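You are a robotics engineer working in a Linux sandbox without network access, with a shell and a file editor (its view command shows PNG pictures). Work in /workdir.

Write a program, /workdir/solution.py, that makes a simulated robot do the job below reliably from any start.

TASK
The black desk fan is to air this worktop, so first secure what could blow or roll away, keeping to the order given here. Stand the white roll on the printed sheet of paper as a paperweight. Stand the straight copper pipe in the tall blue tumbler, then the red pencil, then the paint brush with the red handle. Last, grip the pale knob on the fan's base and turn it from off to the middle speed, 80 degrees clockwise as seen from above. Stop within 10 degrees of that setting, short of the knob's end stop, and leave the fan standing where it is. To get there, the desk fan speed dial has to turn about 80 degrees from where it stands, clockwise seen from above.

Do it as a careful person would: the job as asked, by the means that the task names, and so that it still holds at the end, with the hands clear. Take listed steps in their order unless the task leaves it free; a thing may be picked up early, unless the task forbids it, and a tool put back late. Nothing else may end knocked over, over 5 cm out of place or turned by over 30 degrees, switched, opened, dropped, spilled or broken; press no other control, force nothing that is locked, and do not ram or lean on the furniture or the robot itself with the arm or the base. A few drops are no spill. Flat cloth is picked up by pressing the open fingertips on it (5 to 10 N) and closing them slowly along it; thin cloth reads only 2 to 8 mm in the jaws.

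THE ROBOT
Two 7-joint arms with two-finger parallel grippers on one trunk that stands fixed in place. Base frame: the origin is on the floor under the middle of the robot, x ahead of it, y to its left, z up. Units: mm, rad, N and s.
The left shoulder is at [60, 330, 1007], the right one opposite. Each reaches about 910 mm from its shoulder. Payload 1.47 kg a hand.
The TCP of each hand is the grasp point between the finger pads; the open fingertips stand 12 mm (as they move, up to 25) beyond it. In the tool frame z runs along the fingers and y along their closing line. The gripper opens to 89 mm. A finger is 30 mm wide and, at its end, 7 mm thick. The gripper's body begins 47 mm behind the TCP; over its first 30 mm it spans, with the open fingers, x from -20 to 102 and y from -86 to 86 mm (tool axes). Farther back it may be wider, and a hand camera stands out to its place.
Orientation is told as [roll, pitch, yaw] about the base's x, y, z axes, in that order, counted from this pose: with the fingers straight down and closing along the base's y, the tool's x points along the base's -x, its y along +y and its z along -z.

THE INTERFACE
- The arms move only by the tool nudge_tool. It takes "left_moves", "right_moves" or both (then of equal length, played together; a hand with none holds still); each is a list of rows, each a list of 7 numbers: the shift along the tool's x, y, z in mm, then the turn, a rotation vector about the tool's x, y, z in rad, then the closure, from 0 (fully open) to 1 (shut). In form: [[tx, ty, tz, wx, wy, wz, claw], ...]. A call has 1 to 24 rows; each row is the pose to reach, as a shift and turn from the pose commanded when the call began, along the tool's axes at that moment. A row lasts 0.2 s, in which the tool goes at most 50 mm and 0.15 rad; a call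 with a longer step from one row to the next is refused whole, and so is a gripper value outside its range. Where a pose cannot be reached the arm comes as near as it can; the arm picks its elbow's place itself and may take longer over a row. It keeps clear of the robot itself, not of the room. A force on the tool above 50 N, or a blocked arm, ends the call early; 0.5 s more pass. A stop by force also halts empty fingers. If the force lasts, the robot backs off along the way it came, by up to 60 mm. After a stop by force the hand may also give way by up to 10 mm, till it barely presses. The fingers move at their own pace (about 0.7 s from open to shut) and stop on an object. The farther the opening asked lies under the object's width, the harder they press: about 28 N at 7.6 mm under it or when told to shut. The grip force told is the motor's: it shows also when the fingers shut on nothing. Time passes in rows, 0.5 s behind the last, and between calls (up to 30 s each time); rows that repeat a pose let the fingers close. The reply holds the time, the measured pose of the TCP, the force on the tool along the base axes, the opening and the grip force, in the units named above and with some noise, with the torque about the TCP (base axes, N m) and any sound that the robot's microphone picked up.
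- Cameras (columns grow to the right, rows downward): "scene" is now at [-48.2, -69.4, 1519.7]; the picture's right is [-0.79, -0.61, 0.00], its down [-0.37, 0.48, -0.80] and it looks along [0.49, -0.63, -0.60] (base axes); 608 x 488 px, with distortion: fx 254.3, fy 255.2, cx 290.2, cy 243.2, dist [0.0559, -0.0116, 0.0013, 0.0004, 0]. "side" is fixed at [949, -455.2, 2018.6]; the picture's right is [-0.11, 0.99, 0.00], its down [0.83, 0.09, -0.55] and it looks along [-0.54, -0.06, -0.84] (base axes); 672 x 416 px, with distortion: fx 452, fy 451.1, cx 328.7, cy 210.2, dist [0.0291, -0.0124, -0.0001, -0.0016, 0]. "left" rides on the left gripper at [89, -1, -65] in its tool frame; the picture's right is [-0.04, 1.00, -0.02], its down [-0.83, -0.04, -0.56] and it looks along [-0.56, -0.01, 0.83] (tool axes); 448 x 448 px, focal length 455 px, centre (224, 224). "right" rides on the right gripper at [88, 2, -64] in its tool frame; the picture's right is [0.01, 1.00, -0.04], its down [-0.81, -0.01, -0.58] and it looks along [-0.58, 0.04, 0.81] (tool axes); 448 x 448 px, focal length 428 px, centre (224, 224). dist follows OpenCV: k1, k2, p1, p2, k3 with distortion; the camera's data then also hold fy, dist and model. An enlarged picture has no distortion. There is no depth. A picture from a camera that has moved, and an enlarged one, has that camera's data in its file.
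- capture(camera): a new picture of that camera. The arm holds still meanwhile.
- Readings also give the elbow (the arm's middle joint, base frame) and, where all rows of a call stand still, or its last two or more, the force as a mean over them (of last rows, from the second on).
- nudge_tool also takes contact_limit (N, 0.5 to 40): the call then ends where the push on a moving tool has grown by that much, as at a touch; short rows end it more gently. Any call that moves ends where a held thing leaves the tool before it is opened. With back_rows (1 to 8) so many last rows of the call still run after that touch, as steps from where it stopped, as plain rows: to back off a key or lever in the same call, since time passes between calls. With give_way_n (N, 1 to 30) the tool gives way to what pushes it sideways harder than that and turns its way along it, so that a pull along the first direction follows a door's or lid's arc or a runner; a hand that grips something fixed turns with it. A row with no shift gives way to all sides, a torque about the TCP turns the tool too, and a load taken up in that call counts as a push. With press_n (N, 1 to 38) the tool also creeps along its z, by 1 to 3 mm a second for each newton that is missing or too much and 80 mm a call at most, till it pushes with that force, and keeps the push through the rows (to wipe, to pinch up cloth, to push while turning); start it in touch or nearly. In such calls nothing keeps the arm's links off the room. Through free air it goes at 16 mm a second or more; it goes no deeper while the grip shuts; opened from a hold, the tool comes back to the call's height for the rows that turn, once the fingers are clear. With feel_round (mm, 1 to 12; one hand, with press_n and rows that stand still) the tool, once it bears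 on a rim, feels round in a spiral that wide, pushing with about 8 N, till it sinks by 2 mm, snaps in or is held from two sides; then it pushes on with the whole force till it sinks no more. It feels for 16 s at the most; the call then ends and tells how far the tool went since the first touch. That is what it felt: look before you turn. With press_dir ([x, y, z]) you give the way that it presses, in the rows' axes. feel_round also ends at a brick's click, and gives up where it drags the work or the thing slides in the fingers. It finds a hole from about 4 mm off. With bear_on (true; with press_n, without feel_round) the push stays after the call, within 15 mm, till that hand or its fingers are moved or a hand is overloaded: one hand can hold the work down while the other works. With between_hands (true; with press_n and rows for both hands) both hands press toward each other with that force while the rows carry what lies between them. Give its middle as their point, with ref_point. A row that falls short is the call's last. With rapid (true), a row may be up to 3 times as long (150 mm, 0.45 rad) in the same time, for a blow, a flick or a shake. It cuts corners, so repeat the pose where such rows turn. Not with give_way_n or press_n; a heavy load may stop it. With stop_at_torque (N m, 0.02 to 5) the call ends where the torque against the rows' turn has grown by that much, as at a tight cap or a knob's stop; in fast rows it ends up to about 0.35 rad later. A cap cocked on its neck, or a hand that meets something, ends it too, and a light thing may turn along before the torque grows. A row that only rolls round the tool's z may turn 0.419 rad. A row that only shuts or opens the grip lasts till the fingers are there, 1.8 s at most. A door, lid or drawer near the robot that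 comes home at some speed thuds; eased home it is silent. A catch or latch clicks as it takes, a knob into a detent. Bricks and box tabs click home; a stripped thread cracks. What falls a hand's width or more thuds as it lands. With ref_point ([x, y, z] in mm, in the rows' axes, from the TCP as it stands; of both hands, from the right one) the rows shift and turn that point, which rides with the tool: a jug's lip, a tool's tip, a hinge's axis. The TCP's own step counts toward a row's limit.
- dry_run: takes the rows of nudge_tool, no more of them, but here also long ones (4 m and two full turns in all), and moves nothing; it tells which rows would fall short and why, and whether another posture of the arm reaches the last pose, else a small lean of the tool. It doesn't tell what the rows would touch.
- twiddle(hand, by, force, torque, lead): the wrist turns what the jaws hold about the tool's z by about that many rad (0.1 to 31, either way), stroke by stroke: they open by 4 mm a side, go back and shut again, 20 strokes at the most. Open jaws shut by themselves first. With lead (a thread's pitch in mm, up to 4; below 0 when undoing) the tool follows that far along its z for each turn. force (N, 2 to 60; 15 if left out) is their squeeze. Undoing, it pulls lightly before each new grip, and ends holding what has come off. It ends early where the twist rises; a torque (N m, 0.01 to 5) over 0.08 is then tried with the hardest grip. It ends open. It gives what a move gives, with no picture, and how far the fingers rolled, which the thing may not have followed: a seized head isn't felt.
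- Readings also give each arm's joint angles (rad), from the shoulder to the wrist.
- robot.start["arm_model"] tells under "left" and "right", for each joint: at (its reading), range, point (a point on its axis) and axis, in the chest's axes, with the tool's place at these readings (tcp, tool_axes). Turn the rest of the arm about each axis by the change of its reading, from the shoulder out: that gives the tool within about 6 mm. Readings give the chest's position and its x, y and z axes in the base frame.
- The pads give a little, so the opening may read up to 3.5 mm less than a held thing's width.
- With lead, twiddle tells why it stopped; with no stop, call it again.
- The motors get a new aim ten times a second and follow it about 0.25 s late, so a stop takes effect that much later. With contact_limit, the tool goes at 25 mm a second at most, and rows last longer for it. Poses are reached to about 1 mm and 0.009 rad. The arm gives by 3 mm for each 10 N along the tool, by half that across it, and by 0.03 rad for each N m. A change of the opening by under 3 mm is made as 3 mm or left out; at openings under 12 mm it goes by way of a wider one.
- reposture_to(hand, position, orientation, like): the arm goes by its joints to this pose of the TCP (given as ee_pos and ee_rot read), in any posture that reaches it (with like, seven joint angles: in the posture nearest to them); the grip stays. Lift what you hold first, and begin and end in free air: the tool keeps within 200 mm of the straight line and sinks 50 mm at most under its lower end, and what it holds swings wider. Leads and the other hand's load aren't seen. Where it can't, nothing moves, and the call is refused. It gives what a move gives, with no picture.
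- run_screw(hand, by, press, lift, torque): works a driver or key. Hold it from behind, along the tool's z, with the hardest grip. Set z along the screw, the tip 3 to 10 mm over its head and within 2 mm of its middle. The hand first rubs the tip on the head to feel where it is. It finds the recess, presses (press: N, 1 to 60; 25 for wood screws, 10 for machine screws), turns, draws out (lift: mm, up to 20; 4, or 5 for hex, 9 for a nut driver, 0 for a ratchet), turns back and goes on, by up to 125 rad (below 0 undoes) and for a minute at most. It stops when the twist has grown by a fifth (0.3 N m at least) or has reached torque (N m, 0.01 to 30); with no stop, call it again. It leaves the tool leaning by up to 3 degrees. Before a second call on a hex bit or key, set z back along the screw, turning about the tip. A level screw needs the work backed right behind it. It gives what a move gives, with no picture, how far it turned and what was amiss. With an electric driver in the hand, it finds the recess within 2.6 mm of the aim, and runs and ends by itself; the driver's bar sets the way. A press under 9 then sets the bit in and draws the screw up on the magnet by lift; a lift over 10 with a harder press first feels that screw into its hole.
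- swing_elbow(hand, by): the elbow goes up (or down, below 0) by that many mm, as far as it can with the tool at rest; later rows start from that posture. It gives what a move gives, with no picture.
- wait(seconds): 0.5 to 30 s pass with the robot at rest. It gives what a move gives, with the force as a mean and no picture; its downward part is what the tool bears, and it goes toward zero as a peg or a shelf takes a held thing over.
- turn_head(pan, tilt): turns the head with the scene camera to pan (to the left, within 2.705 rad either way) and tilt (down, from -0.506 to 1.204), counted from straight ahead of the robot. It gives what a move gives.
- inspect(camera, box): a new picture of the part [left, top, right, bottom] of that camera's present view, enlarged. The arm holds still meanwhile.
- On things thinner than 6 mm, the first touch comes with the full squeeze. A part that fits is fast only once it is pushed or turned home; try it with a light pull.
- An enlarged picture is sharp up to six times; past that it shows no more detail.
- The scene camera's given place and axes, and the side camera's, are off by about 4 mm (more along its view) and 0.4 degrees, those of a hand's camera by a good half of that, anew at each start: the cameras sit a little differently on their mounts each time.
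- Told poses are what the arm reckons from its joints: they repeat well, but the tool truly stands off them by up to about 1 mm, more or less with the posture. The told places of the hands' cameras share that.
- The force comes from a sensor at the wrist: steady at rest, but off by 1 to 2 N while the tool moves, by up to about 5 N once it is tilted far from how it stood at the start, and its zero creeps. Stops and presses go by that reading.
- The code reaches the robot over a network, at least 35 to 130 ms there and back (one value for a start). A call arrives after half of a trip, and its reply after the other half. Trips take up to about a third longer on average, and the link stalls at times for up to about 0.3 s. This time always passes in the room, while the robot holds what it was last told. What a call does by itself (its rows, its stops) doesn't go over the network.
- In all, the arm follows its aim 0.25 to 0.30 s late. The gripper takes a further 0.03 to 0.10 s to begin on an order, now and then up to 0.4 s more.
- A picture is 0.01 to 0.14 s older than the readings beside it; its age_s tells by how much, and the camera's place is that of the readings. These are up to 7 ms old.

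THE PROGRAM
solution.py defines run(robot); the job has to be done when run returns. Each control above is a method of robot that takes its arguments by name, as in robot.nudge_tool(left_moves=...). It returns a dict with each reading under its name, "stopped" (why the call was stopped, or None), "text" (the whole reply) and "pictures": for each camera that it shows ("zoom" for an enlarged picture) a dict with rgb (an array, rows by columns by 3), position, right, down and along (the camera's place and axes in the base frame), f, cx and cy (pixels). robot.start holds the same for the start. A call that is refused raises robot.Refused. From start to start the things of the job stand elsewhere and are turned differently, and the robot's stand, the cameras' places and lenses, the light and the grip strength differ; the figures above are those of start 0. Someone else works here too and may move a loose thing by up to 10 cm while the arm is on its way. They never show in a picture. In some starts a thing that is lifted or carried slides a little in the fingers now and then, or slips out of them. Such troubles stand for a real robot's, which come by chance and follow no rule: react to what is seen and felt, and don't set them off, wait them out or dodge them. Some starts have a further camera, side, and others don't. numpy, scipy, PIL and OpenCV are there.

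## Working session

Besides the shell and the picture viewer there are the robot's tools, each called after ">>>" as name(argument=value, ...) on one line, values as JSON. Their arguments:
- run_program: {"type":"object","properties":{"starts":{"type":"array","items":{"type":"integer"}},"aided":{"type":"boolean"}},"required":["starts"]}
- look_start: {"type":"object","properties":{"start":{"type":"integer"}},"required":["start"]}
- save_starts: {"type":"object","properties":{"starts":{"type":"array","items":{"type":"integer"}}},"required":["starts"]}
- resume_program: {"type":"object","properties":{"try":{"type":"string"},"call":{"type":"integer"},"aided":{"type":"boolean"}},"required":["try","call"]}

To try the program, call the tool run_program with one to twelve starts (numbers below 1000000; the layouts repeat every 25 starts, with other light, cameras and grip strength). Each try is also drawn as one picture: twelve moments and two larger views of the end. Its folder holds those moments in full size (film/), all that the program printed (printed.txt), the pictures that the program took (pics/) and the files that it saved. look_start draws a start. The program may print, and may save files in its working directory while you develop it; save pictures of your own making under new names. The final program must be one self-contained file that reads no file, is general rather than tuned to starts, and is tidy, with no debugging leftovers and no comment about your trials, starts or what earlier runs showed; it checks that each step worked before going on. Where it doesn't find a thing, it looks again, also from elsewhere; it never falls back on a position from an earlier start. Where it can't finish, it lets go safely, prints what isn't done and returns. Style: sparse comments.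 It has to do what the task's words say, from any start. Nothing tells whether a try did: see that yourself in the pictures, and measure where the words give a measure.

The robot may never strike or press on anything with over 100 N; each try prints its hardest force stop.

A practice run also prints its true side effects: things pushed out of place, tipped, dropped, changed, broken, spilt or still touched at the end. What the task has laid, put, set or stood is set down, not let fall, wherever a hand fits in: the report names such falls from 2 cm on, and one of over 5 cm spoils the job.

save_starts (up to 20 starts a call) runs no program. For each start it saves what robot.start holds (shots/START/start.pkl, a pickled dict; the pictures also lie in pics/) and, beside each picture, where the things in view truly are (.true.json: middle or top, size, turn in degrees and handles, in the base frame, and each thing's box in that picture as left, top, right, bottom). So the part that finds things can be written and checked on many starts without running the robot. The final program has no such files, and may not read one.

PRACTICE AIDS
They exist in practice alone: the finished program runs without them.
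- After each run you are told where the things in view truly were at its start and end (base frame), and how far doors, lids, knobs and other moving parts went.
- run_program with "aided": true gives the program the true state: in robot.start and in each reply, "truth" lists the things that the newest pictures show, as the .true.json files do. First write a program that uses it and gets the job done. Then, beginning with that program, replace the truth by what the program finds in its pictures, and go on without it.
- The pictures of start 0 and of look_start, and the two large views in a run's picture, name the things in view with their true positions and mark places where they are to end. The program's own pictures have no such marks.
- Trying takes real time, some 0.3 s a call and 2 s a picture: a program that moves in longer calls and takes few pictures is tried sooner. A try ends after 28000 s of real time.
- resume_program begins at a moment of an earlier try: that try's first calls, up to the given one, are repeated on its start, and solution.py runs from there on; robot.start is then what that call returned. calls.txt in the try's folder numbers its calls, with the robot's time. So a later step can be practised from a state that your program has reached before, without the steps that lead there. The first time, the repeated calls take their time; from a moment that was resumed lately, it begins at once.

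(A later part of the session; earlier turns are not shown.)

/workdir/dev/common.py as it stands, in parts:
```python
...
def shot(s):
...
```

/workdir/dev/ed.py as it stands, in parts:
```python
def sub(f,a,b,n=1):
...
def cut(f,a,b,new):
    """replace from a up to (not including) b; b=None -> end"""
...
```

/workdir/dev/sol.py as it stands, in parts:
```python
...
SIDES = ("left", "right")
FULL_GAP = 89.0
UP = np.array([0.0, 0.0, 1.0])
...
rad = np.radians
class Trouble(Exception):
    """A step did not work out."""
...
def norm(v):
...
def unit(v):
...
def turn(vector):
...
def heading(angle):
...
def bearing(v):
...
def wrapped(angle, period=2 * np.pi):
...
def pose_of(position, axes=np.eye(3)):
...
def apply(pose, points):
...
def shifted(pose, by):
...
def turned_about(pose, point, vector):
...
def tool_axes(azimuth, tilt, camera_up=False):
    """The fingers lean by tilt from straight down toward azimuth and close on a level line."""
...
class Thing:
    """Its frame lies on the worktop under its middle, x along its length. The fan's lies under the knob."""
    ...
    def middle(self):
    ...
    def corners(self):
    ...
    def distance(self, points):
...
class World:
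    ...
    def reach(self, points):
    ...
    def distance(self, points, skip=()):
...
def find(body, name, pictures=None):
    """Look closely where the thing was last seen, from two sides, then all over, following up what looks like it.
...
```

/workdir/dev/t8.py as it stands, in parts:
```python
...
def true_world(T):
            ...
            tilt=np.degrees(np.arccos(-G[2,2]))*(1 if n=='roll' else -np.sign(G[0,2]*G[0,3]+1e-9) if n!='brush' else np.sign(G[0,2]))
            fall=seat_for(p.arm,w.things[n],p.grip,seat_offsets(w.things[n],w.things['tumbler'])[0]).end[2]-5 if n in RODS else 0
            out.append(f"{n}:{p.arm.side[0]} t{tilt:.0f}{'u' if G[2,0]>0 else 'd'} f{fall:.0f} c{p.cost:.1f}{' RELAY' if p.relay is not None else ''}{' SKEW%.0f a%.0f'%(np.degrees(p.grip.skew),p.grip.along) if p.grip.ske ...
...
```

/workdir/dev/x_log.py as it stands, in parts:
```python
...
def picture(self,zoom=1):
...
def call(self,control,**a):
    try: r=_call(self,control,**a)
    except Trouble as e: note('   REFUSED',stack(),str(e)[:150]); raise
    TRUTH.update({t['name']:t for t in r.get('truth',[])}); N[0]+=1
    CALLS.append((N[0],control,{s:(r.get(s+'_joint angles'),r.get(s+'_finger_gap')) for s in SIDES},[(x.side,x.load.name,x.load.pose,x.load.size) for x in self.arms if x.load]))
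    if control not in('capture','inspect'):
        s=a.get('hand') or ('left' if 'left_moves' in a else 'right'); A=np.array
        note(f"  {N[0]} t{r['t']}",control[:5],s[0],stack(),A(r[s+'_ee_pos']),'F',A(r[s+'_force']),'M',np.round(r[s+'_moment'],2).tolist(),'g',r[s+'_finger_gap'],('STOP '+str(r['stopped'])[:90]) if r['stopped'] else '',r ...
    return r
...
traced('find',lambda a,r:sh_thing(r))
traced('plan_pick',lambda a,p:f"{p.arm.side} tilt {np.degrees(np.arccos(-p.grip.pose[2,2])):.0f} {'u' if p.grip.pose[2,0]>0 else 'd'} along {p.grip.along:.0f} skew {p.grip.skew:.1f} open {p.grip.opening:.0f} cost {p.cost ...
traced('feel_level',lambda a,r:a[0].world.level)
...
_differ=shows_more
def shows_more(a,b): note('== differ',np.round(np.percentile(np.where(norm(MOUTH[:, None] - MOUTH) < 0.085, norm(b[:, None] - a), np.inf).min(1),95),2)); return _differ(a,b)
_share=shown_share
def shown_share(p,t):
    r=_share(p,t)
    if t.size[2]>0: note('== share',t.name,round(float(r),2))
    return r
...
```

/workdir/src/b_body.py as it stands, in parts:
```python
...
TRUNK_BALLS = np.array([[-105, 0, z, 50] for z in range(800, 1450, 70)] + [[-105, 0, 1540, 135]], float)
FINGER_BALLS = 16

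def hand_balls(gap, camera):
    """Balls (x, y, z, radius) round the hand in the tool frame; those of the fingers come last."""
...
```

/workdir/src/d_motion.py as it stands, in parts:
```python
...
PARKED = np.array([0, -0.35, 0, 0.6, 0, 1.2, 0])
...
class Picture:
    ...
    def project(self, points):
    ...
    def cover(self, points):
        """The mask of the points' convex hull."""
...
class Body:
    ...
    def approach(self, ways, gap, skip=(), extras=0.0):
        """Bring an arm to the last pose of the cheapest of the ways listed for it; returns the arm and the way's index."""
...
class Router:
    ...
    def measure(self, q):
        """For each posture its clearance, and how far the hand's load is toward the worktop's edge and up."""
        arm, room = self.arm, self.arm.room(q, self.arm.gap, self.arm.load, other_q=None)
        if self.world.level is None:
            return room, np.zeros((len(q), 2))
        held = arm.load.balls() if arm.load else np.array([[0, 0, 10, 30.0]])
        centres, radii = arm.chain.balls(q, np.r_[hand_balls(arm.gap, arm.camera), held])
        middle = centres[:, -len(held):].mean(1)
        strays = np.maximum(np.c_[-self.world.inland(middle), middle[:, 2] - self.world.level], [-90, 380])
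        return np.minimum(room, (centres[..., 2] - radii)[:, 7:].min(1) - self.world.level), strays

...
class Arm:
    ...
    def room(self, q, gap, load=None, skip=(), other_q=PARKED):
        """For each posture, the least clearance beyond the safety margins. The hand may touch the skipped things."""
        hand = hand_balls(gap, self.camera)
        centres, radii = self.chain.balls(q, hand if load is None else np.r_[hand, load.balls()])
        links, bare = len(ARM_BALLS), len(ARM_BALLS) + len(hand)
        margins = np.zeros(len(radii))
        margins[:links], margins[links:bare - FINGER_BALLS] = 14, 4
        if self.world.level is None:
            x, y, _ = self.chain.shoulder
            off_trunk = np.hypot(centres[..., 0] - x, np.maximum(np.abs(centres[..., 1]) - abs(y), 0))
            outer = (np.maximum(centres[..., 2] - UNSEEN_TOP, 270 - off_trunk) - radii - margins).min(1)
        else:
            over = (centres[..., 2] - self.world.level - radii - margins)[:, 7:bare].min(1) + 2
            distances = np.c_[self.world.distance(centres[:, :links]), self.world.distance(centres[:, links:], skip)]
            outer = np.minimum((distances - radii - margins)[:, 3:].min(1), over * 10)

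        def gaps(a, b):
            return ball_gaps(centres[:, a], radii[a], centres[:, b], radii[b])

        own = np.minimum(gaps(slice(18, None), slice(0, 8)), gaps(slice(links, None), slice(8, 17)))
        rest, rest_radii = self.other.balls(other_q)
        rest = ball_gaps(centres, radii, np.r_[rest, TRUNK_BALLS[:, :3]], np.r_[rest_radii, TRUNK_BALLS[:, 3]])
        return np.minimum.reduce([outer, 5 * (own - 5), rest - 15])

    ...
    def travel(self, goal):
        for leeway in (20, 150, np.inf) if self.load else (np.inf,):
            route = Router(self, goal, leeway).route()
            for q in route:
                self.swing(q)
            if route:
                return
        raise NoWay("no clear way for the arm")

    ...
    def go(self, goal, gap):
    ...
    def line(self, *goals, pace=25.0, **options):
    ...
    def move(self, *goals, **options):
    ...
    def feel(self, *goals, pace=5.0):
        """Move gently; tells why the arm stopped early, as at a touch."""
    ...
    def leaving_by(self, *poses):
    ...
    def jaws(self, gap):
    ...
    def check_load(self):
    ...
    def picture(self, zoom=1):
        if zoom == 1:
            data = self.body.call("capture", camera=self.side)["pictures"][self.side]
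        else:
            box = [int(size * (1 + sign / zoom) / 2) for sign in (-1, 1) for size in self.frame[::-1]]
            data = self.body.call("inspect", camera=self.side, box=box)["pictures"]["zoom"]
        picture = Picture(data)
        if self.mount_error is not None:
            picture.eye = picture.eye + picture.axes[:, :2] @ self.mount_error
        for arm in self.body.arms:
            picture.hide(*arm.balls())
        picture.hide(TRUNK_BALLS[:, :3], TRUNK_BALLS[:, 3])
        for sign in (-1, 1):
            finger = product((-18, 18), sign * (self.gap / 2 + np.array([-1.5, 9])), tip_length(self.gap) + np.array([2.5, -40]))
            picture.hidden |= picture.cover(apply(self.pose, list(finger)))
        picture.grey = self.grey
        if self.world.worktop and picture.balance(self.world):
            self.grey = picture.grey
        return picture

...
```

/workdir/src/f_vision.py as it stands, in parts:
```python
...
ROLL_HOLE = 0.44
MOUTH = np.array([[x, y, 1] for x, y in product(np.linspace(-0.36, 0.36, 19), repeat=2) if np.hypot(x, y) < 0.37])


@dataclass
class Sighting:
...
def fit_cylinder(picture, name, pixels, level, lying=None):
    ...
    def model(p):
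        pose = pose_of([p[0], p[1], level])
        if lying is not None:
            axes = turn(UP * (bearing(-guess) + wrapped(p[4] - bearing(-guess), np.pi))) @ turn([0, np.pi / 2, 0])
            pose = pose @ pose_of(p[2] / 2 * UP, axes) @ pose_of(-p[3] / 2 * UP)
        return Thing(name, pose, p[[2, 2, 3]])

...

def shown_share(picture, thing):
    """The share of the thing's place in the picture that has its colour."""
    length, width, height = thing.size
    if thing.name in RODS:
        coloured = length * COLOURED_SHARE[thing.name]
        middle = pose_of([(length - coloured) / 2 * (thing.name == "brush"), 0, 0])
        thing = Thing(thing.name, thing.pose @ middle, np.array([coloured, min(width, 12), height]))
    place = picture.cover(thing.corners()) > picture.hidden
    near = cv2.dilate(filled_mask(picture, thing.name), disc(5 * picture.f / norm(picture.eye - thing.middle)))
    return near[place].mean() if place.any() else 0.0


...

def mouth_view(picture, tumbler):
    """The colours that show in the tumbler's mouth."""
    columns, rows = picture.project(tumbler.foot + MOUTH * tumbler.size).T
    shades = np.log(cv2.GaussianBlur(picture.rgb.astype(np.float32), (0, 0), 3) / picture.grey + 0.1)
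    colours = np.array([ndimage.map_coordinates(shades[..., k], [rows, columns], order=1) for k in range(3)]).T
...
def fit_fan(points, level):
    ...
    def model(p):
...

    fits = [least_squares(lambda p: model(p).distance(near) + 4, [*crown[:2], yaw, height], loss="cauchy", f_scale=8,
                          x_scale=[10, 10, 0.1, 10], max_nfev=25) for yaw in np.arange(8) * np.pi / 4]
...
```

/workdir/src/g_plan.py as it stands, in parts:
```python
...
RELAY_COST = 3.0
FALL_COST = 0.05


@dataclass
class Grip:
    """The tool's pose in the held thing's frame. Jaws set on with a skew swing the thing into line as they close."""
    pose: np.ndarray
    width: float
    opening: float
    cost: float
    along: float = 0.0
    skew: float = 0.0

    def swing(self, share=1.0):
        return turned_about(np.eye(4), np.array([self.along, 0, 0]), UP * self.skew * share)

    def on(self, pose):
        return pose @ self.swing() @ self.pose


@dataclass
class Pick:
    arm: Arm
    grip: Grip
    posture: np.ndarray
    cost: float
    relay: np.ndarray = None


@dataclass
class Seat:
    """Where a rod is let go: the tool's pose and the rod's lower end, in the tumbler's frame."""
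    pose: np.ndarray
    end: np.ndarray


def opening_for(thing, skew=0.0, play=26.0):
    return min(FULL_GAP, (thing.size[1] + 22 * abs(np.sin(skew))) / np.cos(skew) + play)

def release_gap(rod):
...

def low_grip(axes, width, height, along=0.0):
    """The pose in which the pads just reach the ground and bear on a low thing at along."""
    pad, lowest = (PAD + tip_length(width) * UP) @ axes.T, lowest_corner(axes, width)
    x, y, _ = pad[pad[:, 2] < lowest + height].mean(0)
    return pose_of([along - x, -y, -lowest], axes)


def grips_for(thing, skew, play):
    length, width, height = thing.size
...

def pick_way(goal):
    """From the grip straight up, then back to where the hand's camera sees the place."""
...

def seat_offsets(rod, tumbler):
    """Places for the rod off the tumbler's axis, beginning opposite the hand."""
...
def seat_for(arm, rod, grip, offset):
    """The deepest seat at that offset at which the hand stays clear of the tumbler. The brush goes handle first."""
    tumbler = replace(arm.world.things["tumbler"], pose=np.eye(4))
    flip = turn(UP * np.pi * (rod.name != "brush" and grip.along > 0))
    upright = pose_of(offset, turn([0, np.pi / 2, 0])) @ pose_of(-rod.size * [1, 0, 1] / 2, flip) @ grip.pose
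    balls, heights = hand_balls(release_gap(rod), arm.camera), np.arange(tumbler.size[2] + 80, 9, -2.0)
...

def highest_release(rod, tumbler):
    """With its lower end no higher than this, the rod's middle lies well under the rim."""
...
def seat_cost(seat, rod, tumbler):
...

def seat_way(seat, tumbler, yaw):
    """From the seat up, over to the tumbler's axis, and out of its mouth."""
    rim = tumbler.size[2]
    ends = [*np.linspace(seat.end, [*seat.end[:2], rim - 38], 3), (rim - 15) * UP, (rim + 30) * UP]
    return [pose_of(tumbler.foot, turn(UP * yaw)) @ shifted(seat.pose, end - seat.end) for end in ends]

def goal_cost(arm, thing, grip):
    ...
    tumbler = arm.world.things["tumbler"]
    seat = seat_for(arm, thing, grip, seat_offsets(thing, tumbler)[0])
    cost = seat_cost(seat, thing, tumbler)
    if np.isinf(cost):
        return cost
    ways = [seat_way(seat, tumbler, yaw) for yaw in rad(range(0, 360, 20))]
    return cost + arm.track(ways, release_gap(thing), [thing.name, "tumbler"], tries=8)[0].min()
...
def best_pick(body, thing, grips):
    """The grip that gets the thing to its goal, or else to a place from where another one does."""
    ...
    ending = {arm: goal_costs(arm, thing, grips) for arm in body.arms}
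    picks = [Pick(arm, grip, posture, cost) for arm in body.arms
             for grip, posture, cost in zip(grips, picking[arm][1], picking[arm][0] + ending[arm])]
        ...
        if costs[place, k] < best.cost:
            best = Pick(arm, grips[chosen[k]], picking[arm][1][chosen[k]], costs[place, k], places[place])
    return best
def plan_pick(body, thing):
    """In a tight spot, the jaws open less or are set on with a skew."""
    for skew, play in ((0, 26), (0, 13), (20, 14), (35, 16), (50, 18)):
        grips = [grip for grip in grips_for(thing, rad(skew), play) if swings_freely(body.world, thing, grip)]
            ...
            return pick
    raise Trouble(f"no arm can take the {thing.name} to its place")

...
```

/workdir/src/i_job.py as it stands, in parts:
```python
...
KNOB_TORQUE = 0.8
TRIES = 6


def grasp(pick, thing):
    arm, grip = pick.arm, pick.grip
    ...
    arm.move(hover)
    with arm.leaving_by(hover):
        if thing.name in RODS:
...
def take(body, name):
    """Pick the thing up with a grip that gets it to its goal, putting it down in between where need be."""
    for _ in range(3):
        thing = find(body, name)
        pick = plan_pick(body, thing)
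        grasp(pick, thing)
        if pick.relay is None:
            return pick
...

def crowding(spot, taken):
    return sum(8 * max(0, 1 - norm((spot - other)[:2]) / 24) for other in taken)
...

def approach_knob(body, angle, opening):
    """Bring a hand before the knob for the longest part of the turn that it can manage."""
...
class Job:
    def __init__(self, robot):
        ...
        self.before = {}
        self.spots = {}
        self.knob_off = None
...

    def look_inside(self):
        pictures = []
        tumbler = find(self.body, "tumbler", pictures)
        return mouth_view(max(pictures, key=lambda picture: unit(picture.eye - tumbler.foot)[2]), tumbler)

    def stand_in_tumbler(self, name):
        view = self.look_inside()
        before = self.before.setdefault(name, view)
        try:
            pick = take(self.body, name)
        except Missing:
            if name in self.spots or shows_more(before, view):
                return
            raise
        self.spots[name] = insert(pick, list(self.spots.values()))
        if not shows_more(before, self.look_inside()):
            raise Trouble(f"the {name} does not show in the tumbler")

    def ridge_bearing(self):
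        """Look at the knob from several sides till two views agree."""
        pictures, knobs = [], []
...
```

View /workdir/pics/t.png

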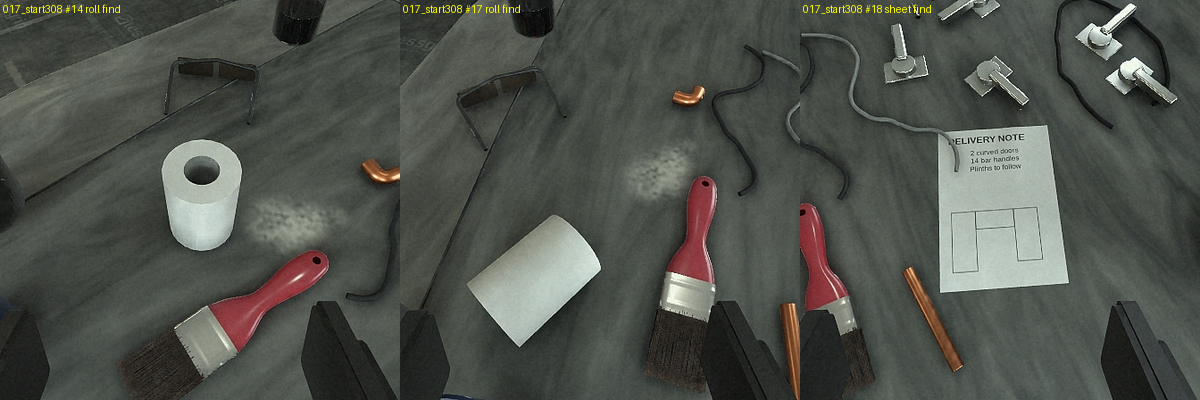

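```bash
cd /workdir
python3 - <<'E'
import sys; sys.path.insert(0,'dev')
from ed import *
# margins
sub('src/d_motion.py','margins[:links], margins[links:bare - FINGER_BALLS] = 14, 4','margins[:links], margins[links:bare - FINGER_BALLS] = 14, 4\n        loose = 14 * np.isin(np.arange(len(radii)), ELBOW_BALLS)')
sub('src/d_motion.py','(distances - radii - margins)[:, 3:]','(distances - radii - margins - loose)[:, 3:]')
sub('src/b_body.py','FINGER_BALLS = 16','ELBOW_BALLS = range(8, 20)\nFINGER_BALLS = 16')
sub('src/f_vision.py','model(p).distance(near) + 4','model(p).distance(near) + 6')
sub('src/d_motion.py','[-90, 380])','[-90, 0])')
sub('src/d_motion.py','(20, 150, np.inf)','(45, 150, np.inf)')
sub('src/d_motion.py','''        picture.grey = self.grey
''','''        if self.load:
            picture.hidden |= picture.cover(apply(self.pose, self.load.corners()))
        picture.grey = self.grey
''')
# grips
cut('src/g_plan.py','@dataclass\nclass Grip','def opening_for','''@dataclass
class Grip:
    """The tool's pose and the gripped point in the thing's frame. Jaws set on with a skew swing it into line."""
    pose: np.ndarray
    point: np.ndarray
    width: float
    cost: float
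    opening: float = FULL_GAP
    skew: float = 0.0

    def swung(self, pose, share=1.0):
        return turned_about(pose, apply(pose, self.point), UP * self.skew * share)

    def on(self, pose):
        return self.swung(pose) @ self.pose


@dataclass
class Pick:
    arm: Arm
    thing: Thing
    grip: Grip
    posture: np.ndarray
    cost: float
    relay: np.ndarray = None


@dataclass
class Seat:
    """Where a rod is let go: the tool's pose and the rod's lower end, in the tumbler's frame."""
    pose: np.ndarray
    end: np.ndarray


''')
cut('src/g_plan.py','def grips_for','def pick_way','''def square_grips(thing):
    length, width, height = thing.size
    if thing.name == "roll":
        point = (height - 24) * UP
        azimuths, tilts = (range(0, 360, 15), range(0, 81, 20)) if thing.upright else (range(-30, 31, 10), range(30, 91, 15))
        for azimuth, tilt, camera_up in product(azimuths, tilts, (False, True)):
            axes = tool_axes(rad(azimuth), rad(tilt), camera_up)
            yield Grip(pose_of(point - 5 * axes[:, 2], axes), point, width, (tilt / 80 if thing.upright else azimuth / 25) ** 2)
        return
    if thing.name == "brush":
        places = [(-0.3, width, 0), (-0.19, width, 0), (-0.42, width, 2), (0.12, 0.4 * width, 0), (0.36, 0.6 * width, 1)]
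    else:
        places = [(share, width, 0) for share in (-0.38, -0.2, 0, 0.2, 0.38)]
    for (share, width, cost), tilt, camera_up in product(places, range(-60, 61, 15), (False, True)):
        point = np.array([share * length, 0, 0])
        pose = low_grip(tool_axes(0.0, rad(tilt), camera_up), width, height)
        yield Grip(shifted(pose, point), point, width, cost + (tilt / 60) ** 4)


def grips_for(world, thing, skew, play):
    """Those grips at that skew that do not swing the thing against another."""
    for grip, angle in product(square_grips(thing), {skew, -skew}):
        tilt = np.arccos(np.clip(-grip.on(thing.pose)[2, 2], -1, 1))
        grip = replace(grip, opening=opening_for(thing, skew, play), skew=angle, cost=grip.cost + 30 * (skew * tilt) ** 2)
        swing = [replace(thing, pose=grip.swung(thing.pose, share)).balls() for share in np.linspace(0, 1, 6 if skew else 1)]
        room = [(world.distance(balls[:, :3], [thing.name]) - balls[:, 3]).min() for balls in swing]
        if min(room) >= min(room[0], 3):
            yield grip


''')
sub('src/g_plan.py','''def low_grip(axes, width, height, along=0.0):
    """The pose in which the pads just reach the ground and bear on a low thing at along."""''','''def low_grip(axes, width, height):
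    """The pose in which the pads just reach the ground and bear on a low thing at the origin."""''')
sub('src/g_plan.py','[along - x, -y, -lowest]','[-x, -y, -lowest]')
cut('src/g_plan.py','def seat_offsets','def highest_release','''def seat_for(arm, rod, grip, side):
    """The deepest seat toward that side at which the hand stays clear of the tumbler. The brush goes handle first."""
    tumbler = replace(arm.world.things["tumbler"], pose=np.eye(4))
    off_axis, lean = SEATING[rod.name]
    side = side * [1, 0.6 if rod.name == "brush" else 1, 0]
    offset, flip = off_axis * tumbler.size[1] * side, turn(UP * np.pi * (rod.name != "brush" and grip.point[0] > 0))
    upright = pose_of(offset, turn(rad(lean) * np.cross(UP, side)) @ turn([0, np.pi / 2, 0]))
    tool = upright @ pose_of(-rod.size * [1, 0, 1] / 2, flip) @ grip.pose
    balls, heights = hand_balls(release_gap(rod), arm.camera), np.arange(tumbler.size[2] + 80, 9, -2.0)
    clear = (tumbler.distance(apply(tool, balls[:, :3]) + heights[:, None, None] * UP) - balls[:, 3]).min(1) > 4.5
    lift = heights[max(np.cumprod(clear).sum() - 1, 0)] * UP
    return Seat(shifted(tool, lift), offset + lift)


def seats_for(arm, rod, grip):
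    return [seat_for(arm, rod, grip, side) for side in np.r_[heading(rad(range(0, 360, 45))), np.zeros((1, 3))]]


''')
sub('src/g_plan.py','FALL_COST = 0.05\n','''FALL_COST = 0.05
# How far off the tumbler's axis a rod's lower end is put, as a share of its width, and its outward lean in degrees.
SEATING = {"pipe": (0.06, 8.5), "pencil": (0.17, 4.5), "brush": (0.19, -4.5)}
''')
sub('src/g_plan.py','''    seat = seat_for(arm, thing, grip, seat_offsets(thing, tumbler)[0])
    cost = seat_cost(seat, thing, tumbler)
''','''    seat = seat_for(arm, thing, grip, heading(np.pi))
    camera_up = seat.pose[2, 0] > 0
    cost = seat_cost(seat, thing, tumbler) + 0.7 * camera_up
''')
sub('src/g_plan.py','Pick(arm, grip, posture, cost)','Pick(arm, thing, grip, posture, cost)')
sub('src/g_plan.py','Pick(arm, grips[chosen[k]]','Pick(arm, thing, grips[chosen[k]]')
cut('src/g_plan.py','    for skew, play in ((0, 26)','    raise Trouble(f"no arm can take','''    end_for_end = [] if thing.upright else [replace(thing, pose=turned_about(thing.pose, thing.middle, UP * np.pi))]
    for skew, play in ((0, 26), (0, 13), (18, 14), (35, 16), (50, 18)):
        options = [(same, list(grips_for(body.world, same, rad(skew), play))) for same in [thing] + end_for_end]
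        picks = [best_pick(body, same, grips) for same, grips in options if grips]
        if any(np.isfinite(pick.cost) for pick in picks):
            return min(picks, key=lambda pick: pick.cost)
''')
sub('src/f_vision.py','turn(UP * (bearing(-guess) + wrapped(p[4] - bearing(-guess), np.pi)))','turn(UP * p[4])')
# inside views
cut('src/f_vision.py','def mouth_view','def shows_more','''def inside_colours(picture, tumbler, grid, blur):
    columns, rows = picture.project(tumbler.foot + grid * tumbler.size).T
    shades = np.log(cv2.GaussianBlur(picture.rgb.astype(np.float32), (0, 0), blur) / picture.grey + 0.1)
    return np.array([ndimage.map_coordinates(shades[..., k], [rows, columns], order=1) for k in range(3)]).T


def mouth_view(picture, tumbler):
    colours = inside_colours(picture, tumbler, MOUTH, 3)
    return colours - colours.mean()


def floor_clutter(picture, tumbler):
    """How surely something covers each point of the tumbler's floor, which looks dark grey where it is bare."""
    colours = inside_colours(picture, tumbler, FLOOR, 1.5)
    oddness = norm(colours - colours.mean(1, keepdims=True)) + np.maximum(0, colours.mean(1) + 0.8)
    return np.clip((oddness - np.percentile(oddness, 15)) / 0.1 - 0.3, 0, 1)


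''')
sub('src/f_vision.py','if np.hypot(x, y) < 0.37])\n','if np.hypot(x, y) < 0.37])\nFLOOR = MOUTH * [0.88, 0.88, 0.03]\n')
sub('src/f_vision.py','''def shown_share(picture, thing):
    """The share of the thing's place in the picture that has its colour."""''','''def shown_share(picture, thing, granted=1):
    """The share of the thing's place in the picture that has its colour, with so many more pixels granted."""''')
sub('src/f_vision.py','return near[place].mean() if place.any() else 0.0','return (near[place].sum() + granted) / (place.sum() + granted)')
# job
cut('src/i_job.py','def grasp(','    with arm.leaving_by(hover):','''def check_place(arm, thing, least):
    if shown_share(arm.picture(), thing, granted=600) < least:
        raise Trouble(f"the {thing.name} is no longer where it was seen")


def grasp(pick):
    arm, thing, grip = pick.arm, pick.thing, pick.grip
    goal, hover = pick_way(grip.on(thing.pose))[:2]
    arm.go(pick.posture, grip.opening)
    check_place(arm, thing, 0.7)
    arm.move(hover)
    check_place(arm, thing, 0.6)
''')
sub('src/i_job.py','''        thing = find(body, name)
        pick = plan_pick(body, thing)
        grasp(pick, thing)
''','''        pick = plan_pick(body, find(body, name))
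        grasp(pick)
''')
cut('src/i_job.py','def crowding','def approach_knob','''def under_end(rod, seat, yaw, wider):
    """How much each point of the tumbler's floor lies under the rod's end."""
    off_end = (FLOOR * seat.tumbler.size) @ turn(UP * yaw) - seat.end
    return np.exp(-norm(off_end[:, :2] / (np.minimum(rod.size[:0:-1], 30) / 2 + wider)) ** 2)


def insert(pick, clutter):
    """Lower the held rod into the tumbler, beside what stands there, and let it go."""
    arm, rod, tumbler = pick.arm, pick.arm.load, pick.arm.world.things["tumbler"]
    seats = seats_for(arm, rod, pick.grip)

    def cost(seat, yaw):
        under, around = [np.average(clutter, weights=under_end(rod, seat, yaw, wider)) for wider in (4, 20)]
        leaves_room = (rod.name != "brush") * (5 * around + 2 * seat.end[:2].any())
        return FALL_COST * seat.end[2] + 12 * under - leaves_room

    options = list(product(seats, rad(range(0, 360, 20))))
    ways = [seat_way(*option) for option in options]
    _, k = arm.body.approach({arm: ways}, release_gap(rod), ["tumbler"], [cost(*option) for option in options])
    seat, yaw = options[k]
    for attempt in range(5):
        way = seat_way(seat, yaw)
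        arm.feel(*way[-2::-1])
        short = arm.pose[2, 3] - way[0][2, 3]
        with arm.leaving_by(*[pose for pose in way if pose[2, 3] > arm.pose[2, 3]]):
            arm.check_load()
            if seat.end[2] + short > tumbler.size[2] - 25:
                raise Trouble(f"the {rod.name} met the tumbler's rim")
            if short < 15 + 9 * attempt and seat.end[2] + short < highest_release(rod, tumbler):
                check_place(arm, tumbler, 0.33)
                arm.jaws(release_gap(rod))
                arm.load = None
                if rod.size[0] > tumbler.size[2]:
                    size = [tumbler.size[0] + 15, tumbler.size[1] + 15, rod.size[0] + 15]
                    arm.world.things["contents"] = Thing("contents", tumbler.pose, np.array(size))
                return
        clutter = clutter + under_end(rod, seat, yaw, 0)
        seat = min((other for other in seats if other is not seat), key=lambda other: cost(other, yaw))
    raise Trouble(f"the {rod.name} does not go down into the tumbler")


''')
sub('src/g_plan.py','''    pose: np.ndarray
    end: np.ndarray
''','''    tumbler: Thing
    pose: np.ndarray
    end: np.ndarray
''')
sub('src/g_plan.py','''    tumbler = replace(arm.world.things["tumbler"], pose=np.eye(4))
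    off_axis, lean = SEATING[rod.name]
''','''    tumbler, (off_axis, lean) = arm.world.things["tumbler"], SEATING[rod.name]
''')
sub('src/g_plan.py','''    clear = (tumbler.distance(apply(tool, balls[:, :3]) + heights[:, None, None] * UP) - balls[:, 3]).min(1) > 4.5
''','''    centres = tumbler.foot + apply(tool, balls[:, :3]) + heights[:, None, None] * UP
    clear = (tumbler.distance(centres) - balls[:, 3]).min(1) > 3
''')
sub('src/g_plan.py','Seat(shifted(tool, lift)','Seat(tumbler, shifted(tool, lift)')
sub('src/g_plan.py','def seat_way(seat, tumbler, yaw):','def seat_way(seat, yaw):')
sub('src/g_plan.py','rim = tumbler.size[2]','rim = seat.tumbler.size[2]')
sub('src/g_plan.py','[pose_of(tumbler.foot, turn(UP * yaw)) @ shifted','[pose_of(seat.tumbler.foot, turn(UP * yaw)) @ shifted')
sub('src/g_plan.py','seat_way(seat, tumbler, yaw) for','seat_way(seat, yaw) for')
cut('src/i_job.py','    def look_inside','    def ridge_bearing','''    def look_inside(self):
        pictures = []
        tumbler = find(self.body, "tumbler", pictures)
        return max(pictures, key=lambda picture: unit(picture.eye - tumbler.foot)[2]), tumbler

    def stand_in_tumbler(self, name):
        inside = self.look_inside()
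        before = self.before.setdefault(name, mouth_view(*inside))
        try:
            pick = take(self.body, name)
        except Missing:
            if name in self.let_go or shows_more(before, mouth_view(*inside)):
                return
            raise
        insert(pick, floor_clutter(*inside))
        self.let_go.add(name)
        if not shows_more(before, mouth_view(*self.look_inside())):
            raise Trouble(f"the {name} does not show in the tumbler")

''')
sub('src/i_job.py','self.spots = {}','self.let_go = set()')
sub('src/i_job.py','TRIES = 6','TRIES = 10')
sub('dev/x_log.py','p.grip.along','p.grip.point[0]')
sub('dev/x_log.py','''def shown_share(p,t):
    r=_share(p,t)''','''def shown_share(p,t,**k):
    r=_share(p,t,**k)''')
sub('dev/x_log.py',"for x in self.arms if x.load]))","for x in self.arms if x.load],a.get('like')))")
sub('dev/t8.py',"seat_offsets(w.things[n],w.things['tumbler'])[0]","heading(np.pi)")
sub('dev/t8.py','p.grip.along','p.grip.point[0]')
E
dev/build.sh && cd dev && cat > t20.py <<'E'
# lying roll plans
from t8 import *
for s in map(int,sys.argv[1:]):
    d,T=shot(s); w,k=true_world(T); rng=np.random.default_rng(s)
    r=Fake(d); r.q={k:PARKED.copy() for k in SIDES}; body=Body(r); body.world.__dict__.update(w.__dict__); body.readings.update(r.state()); w=body.world
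    R=w.things['roll']; out=[]; t=time.time()
    while len(out)<3:
        c=R.foot+(w.things['sheet'].foot-R.foot)*rng.uniform(0,.4)+rng.normal(0,70,3)*[1,1,0]; yaw=rng.uniform(0,6.3)
        L=replace(R,pose=pose_of(c+R.size[0]/2*UP,turn(UP*yaw)@turn([0,np.pi/2,0]))@pose_of(-R.size[2]/2*UP))
        if w.distance(L.corners(),['roll']).min()<0 or w.distance(L.middle[None],['roll']).min()<30: continue
        w.things['roll']=L; sh=min(w.shoulders,key=lambda p:norm(p-c)); info=f"d{w.reach(c):.0f} a{abs(np.degrees(wrapped(yaw-bearing(c-sh),np.pi))):.0f}"
        try: p=plan_pick(body,L); G=p.grip.on(p.thing.pose); out.append(f"{info} t{np.degrees(np.arccos(-G[2,2])):.0f} r{np.degrees(np.arcsin(abs(G[2,1]))):.0f} s{abs(np.degrees(p.grip.skew)):.0f}{' R' if p.relay is not None else ''}")
        except Trouble: out.append(info+' FAIL')
    print(s,' | '.join(out),round(time.time()-t),flush=True)
E
timeout 570 ./par.sh t20.py $(seq 0 19)
```

```text
0 d738 a13 t31 r10 s0 | d827 a45 t45 r0 s0 | d783 a75 t36 r20 s0 10
1 d691 a30 t30 r0 s0 | d788 a18 t45 r0 s0 | d722 a3 t31 r10 s0 11
2 d670 a16 t30 r0 s0 | d642 a1 t30 r0 s0 | d676 a43 t45 r0 s0 10
3 d608 a40 t15 r0 s0 | d657 a55 t41 r30 s0 | d888 a36 t46 r10 s0 14
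4 d821 a34 t31 r10 s0 | d706 a31 t15 r0 s0 | d903 a86 t62 r20 s50 24
5 d767 a7 t60 r0 s0 | d806 a82 t33 r30 s0 R | d762 a51 t61 r10 s0 8
6 d890 a79 t52 r30 s50 | d692 a33 t30 r0 s0 | d735 a60 t45 r0 s0 29
7 d893 a48 FAIL | d893 a33 FAIL | d698 a35 t18 r10 s0 41
8 d840 a47 t36 r20 s35 | d899 a76 t61 r10 s50 | d910 a15 t61 r10 s0 72
9 d744 a53 t30 r0 s0 | d884 a38 t48 r20 s35 | d683 a37 t18 r10 s0 25
10 d731 a59 t45 r0 s0 | d595 a56 t45 r0 s0 | d553 a38 t30 r0 s0 7
11 d863 a45 t48 r20 s0 | d753 a45 t30 r0 s0 | d805 a70 t48 r20 s0 13
12 d874 a90 t41 r30 s35 | d700 a83 t45 r0 s0 | d862 a32 t45 r0 s0 25
13 d851 a31 t33 r30 s0 R | d686 a55 t31 r10 s0 | d847 a15 t62 r20 s0 14
14 d752 a28 t18 r10 s0 | d825 a50 t46 r10 s0 | d766 a86 t25 r20 s0 17
15 d842 a55 t48 r20 s0 | d806 a6 t36 r20 s0 | d862 a24 t52 r30 s35 28
16 d569 a0 t30 r0 s0 | d725 a45 t45 r0 s0 | d672 a85 t31 r10 s0 10
17 d631 a64 t45 r0 s0 | d740 a13 t45 r0 s0 | d795 a71 t48 r20 s0 9
18 d666 a86 t45 r0 s0 | d573 a74 t45 r0 s0 | d669 a62 t45 r0 s0 9
19 d851 a57 t48 r20 s0 R | d866 a71 t41 r30 s0 R | d761 a60 t45 r0 s0 R 26
```

```bash
cd /workdir && wc -l src/*.py && ls dev
```

```text
  126 src/a_geometry.py
  108 src/b_body.py
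  158 src/c_world.py
  372 src/d_motion.py
   29 src/e_stereo.py
  270 src/f_vision.py
  240 src/g_plan.py
  156 src/h_look.py
  246 src/i_job.py
 1705 total
build.sh
cache.py
common.py
ed.py
fake.py
kin.py
lg.sh
mos.py
moves.py
par.sh
reb.py
show.py
sol.py
summ.py
t1.py
t10.py
t11.py
t12.py
t13.py
t14.py
t15.py
t16.py
t17.py
t18.py
t19.py
t2.py
t20.py
t3.py
t4.py
t5.py
t6.py
t7.py
t8.py
t9.py
tr.sh
x_first.py
x_log.py
x_phys.py
x_r.py
x_survey.py
```

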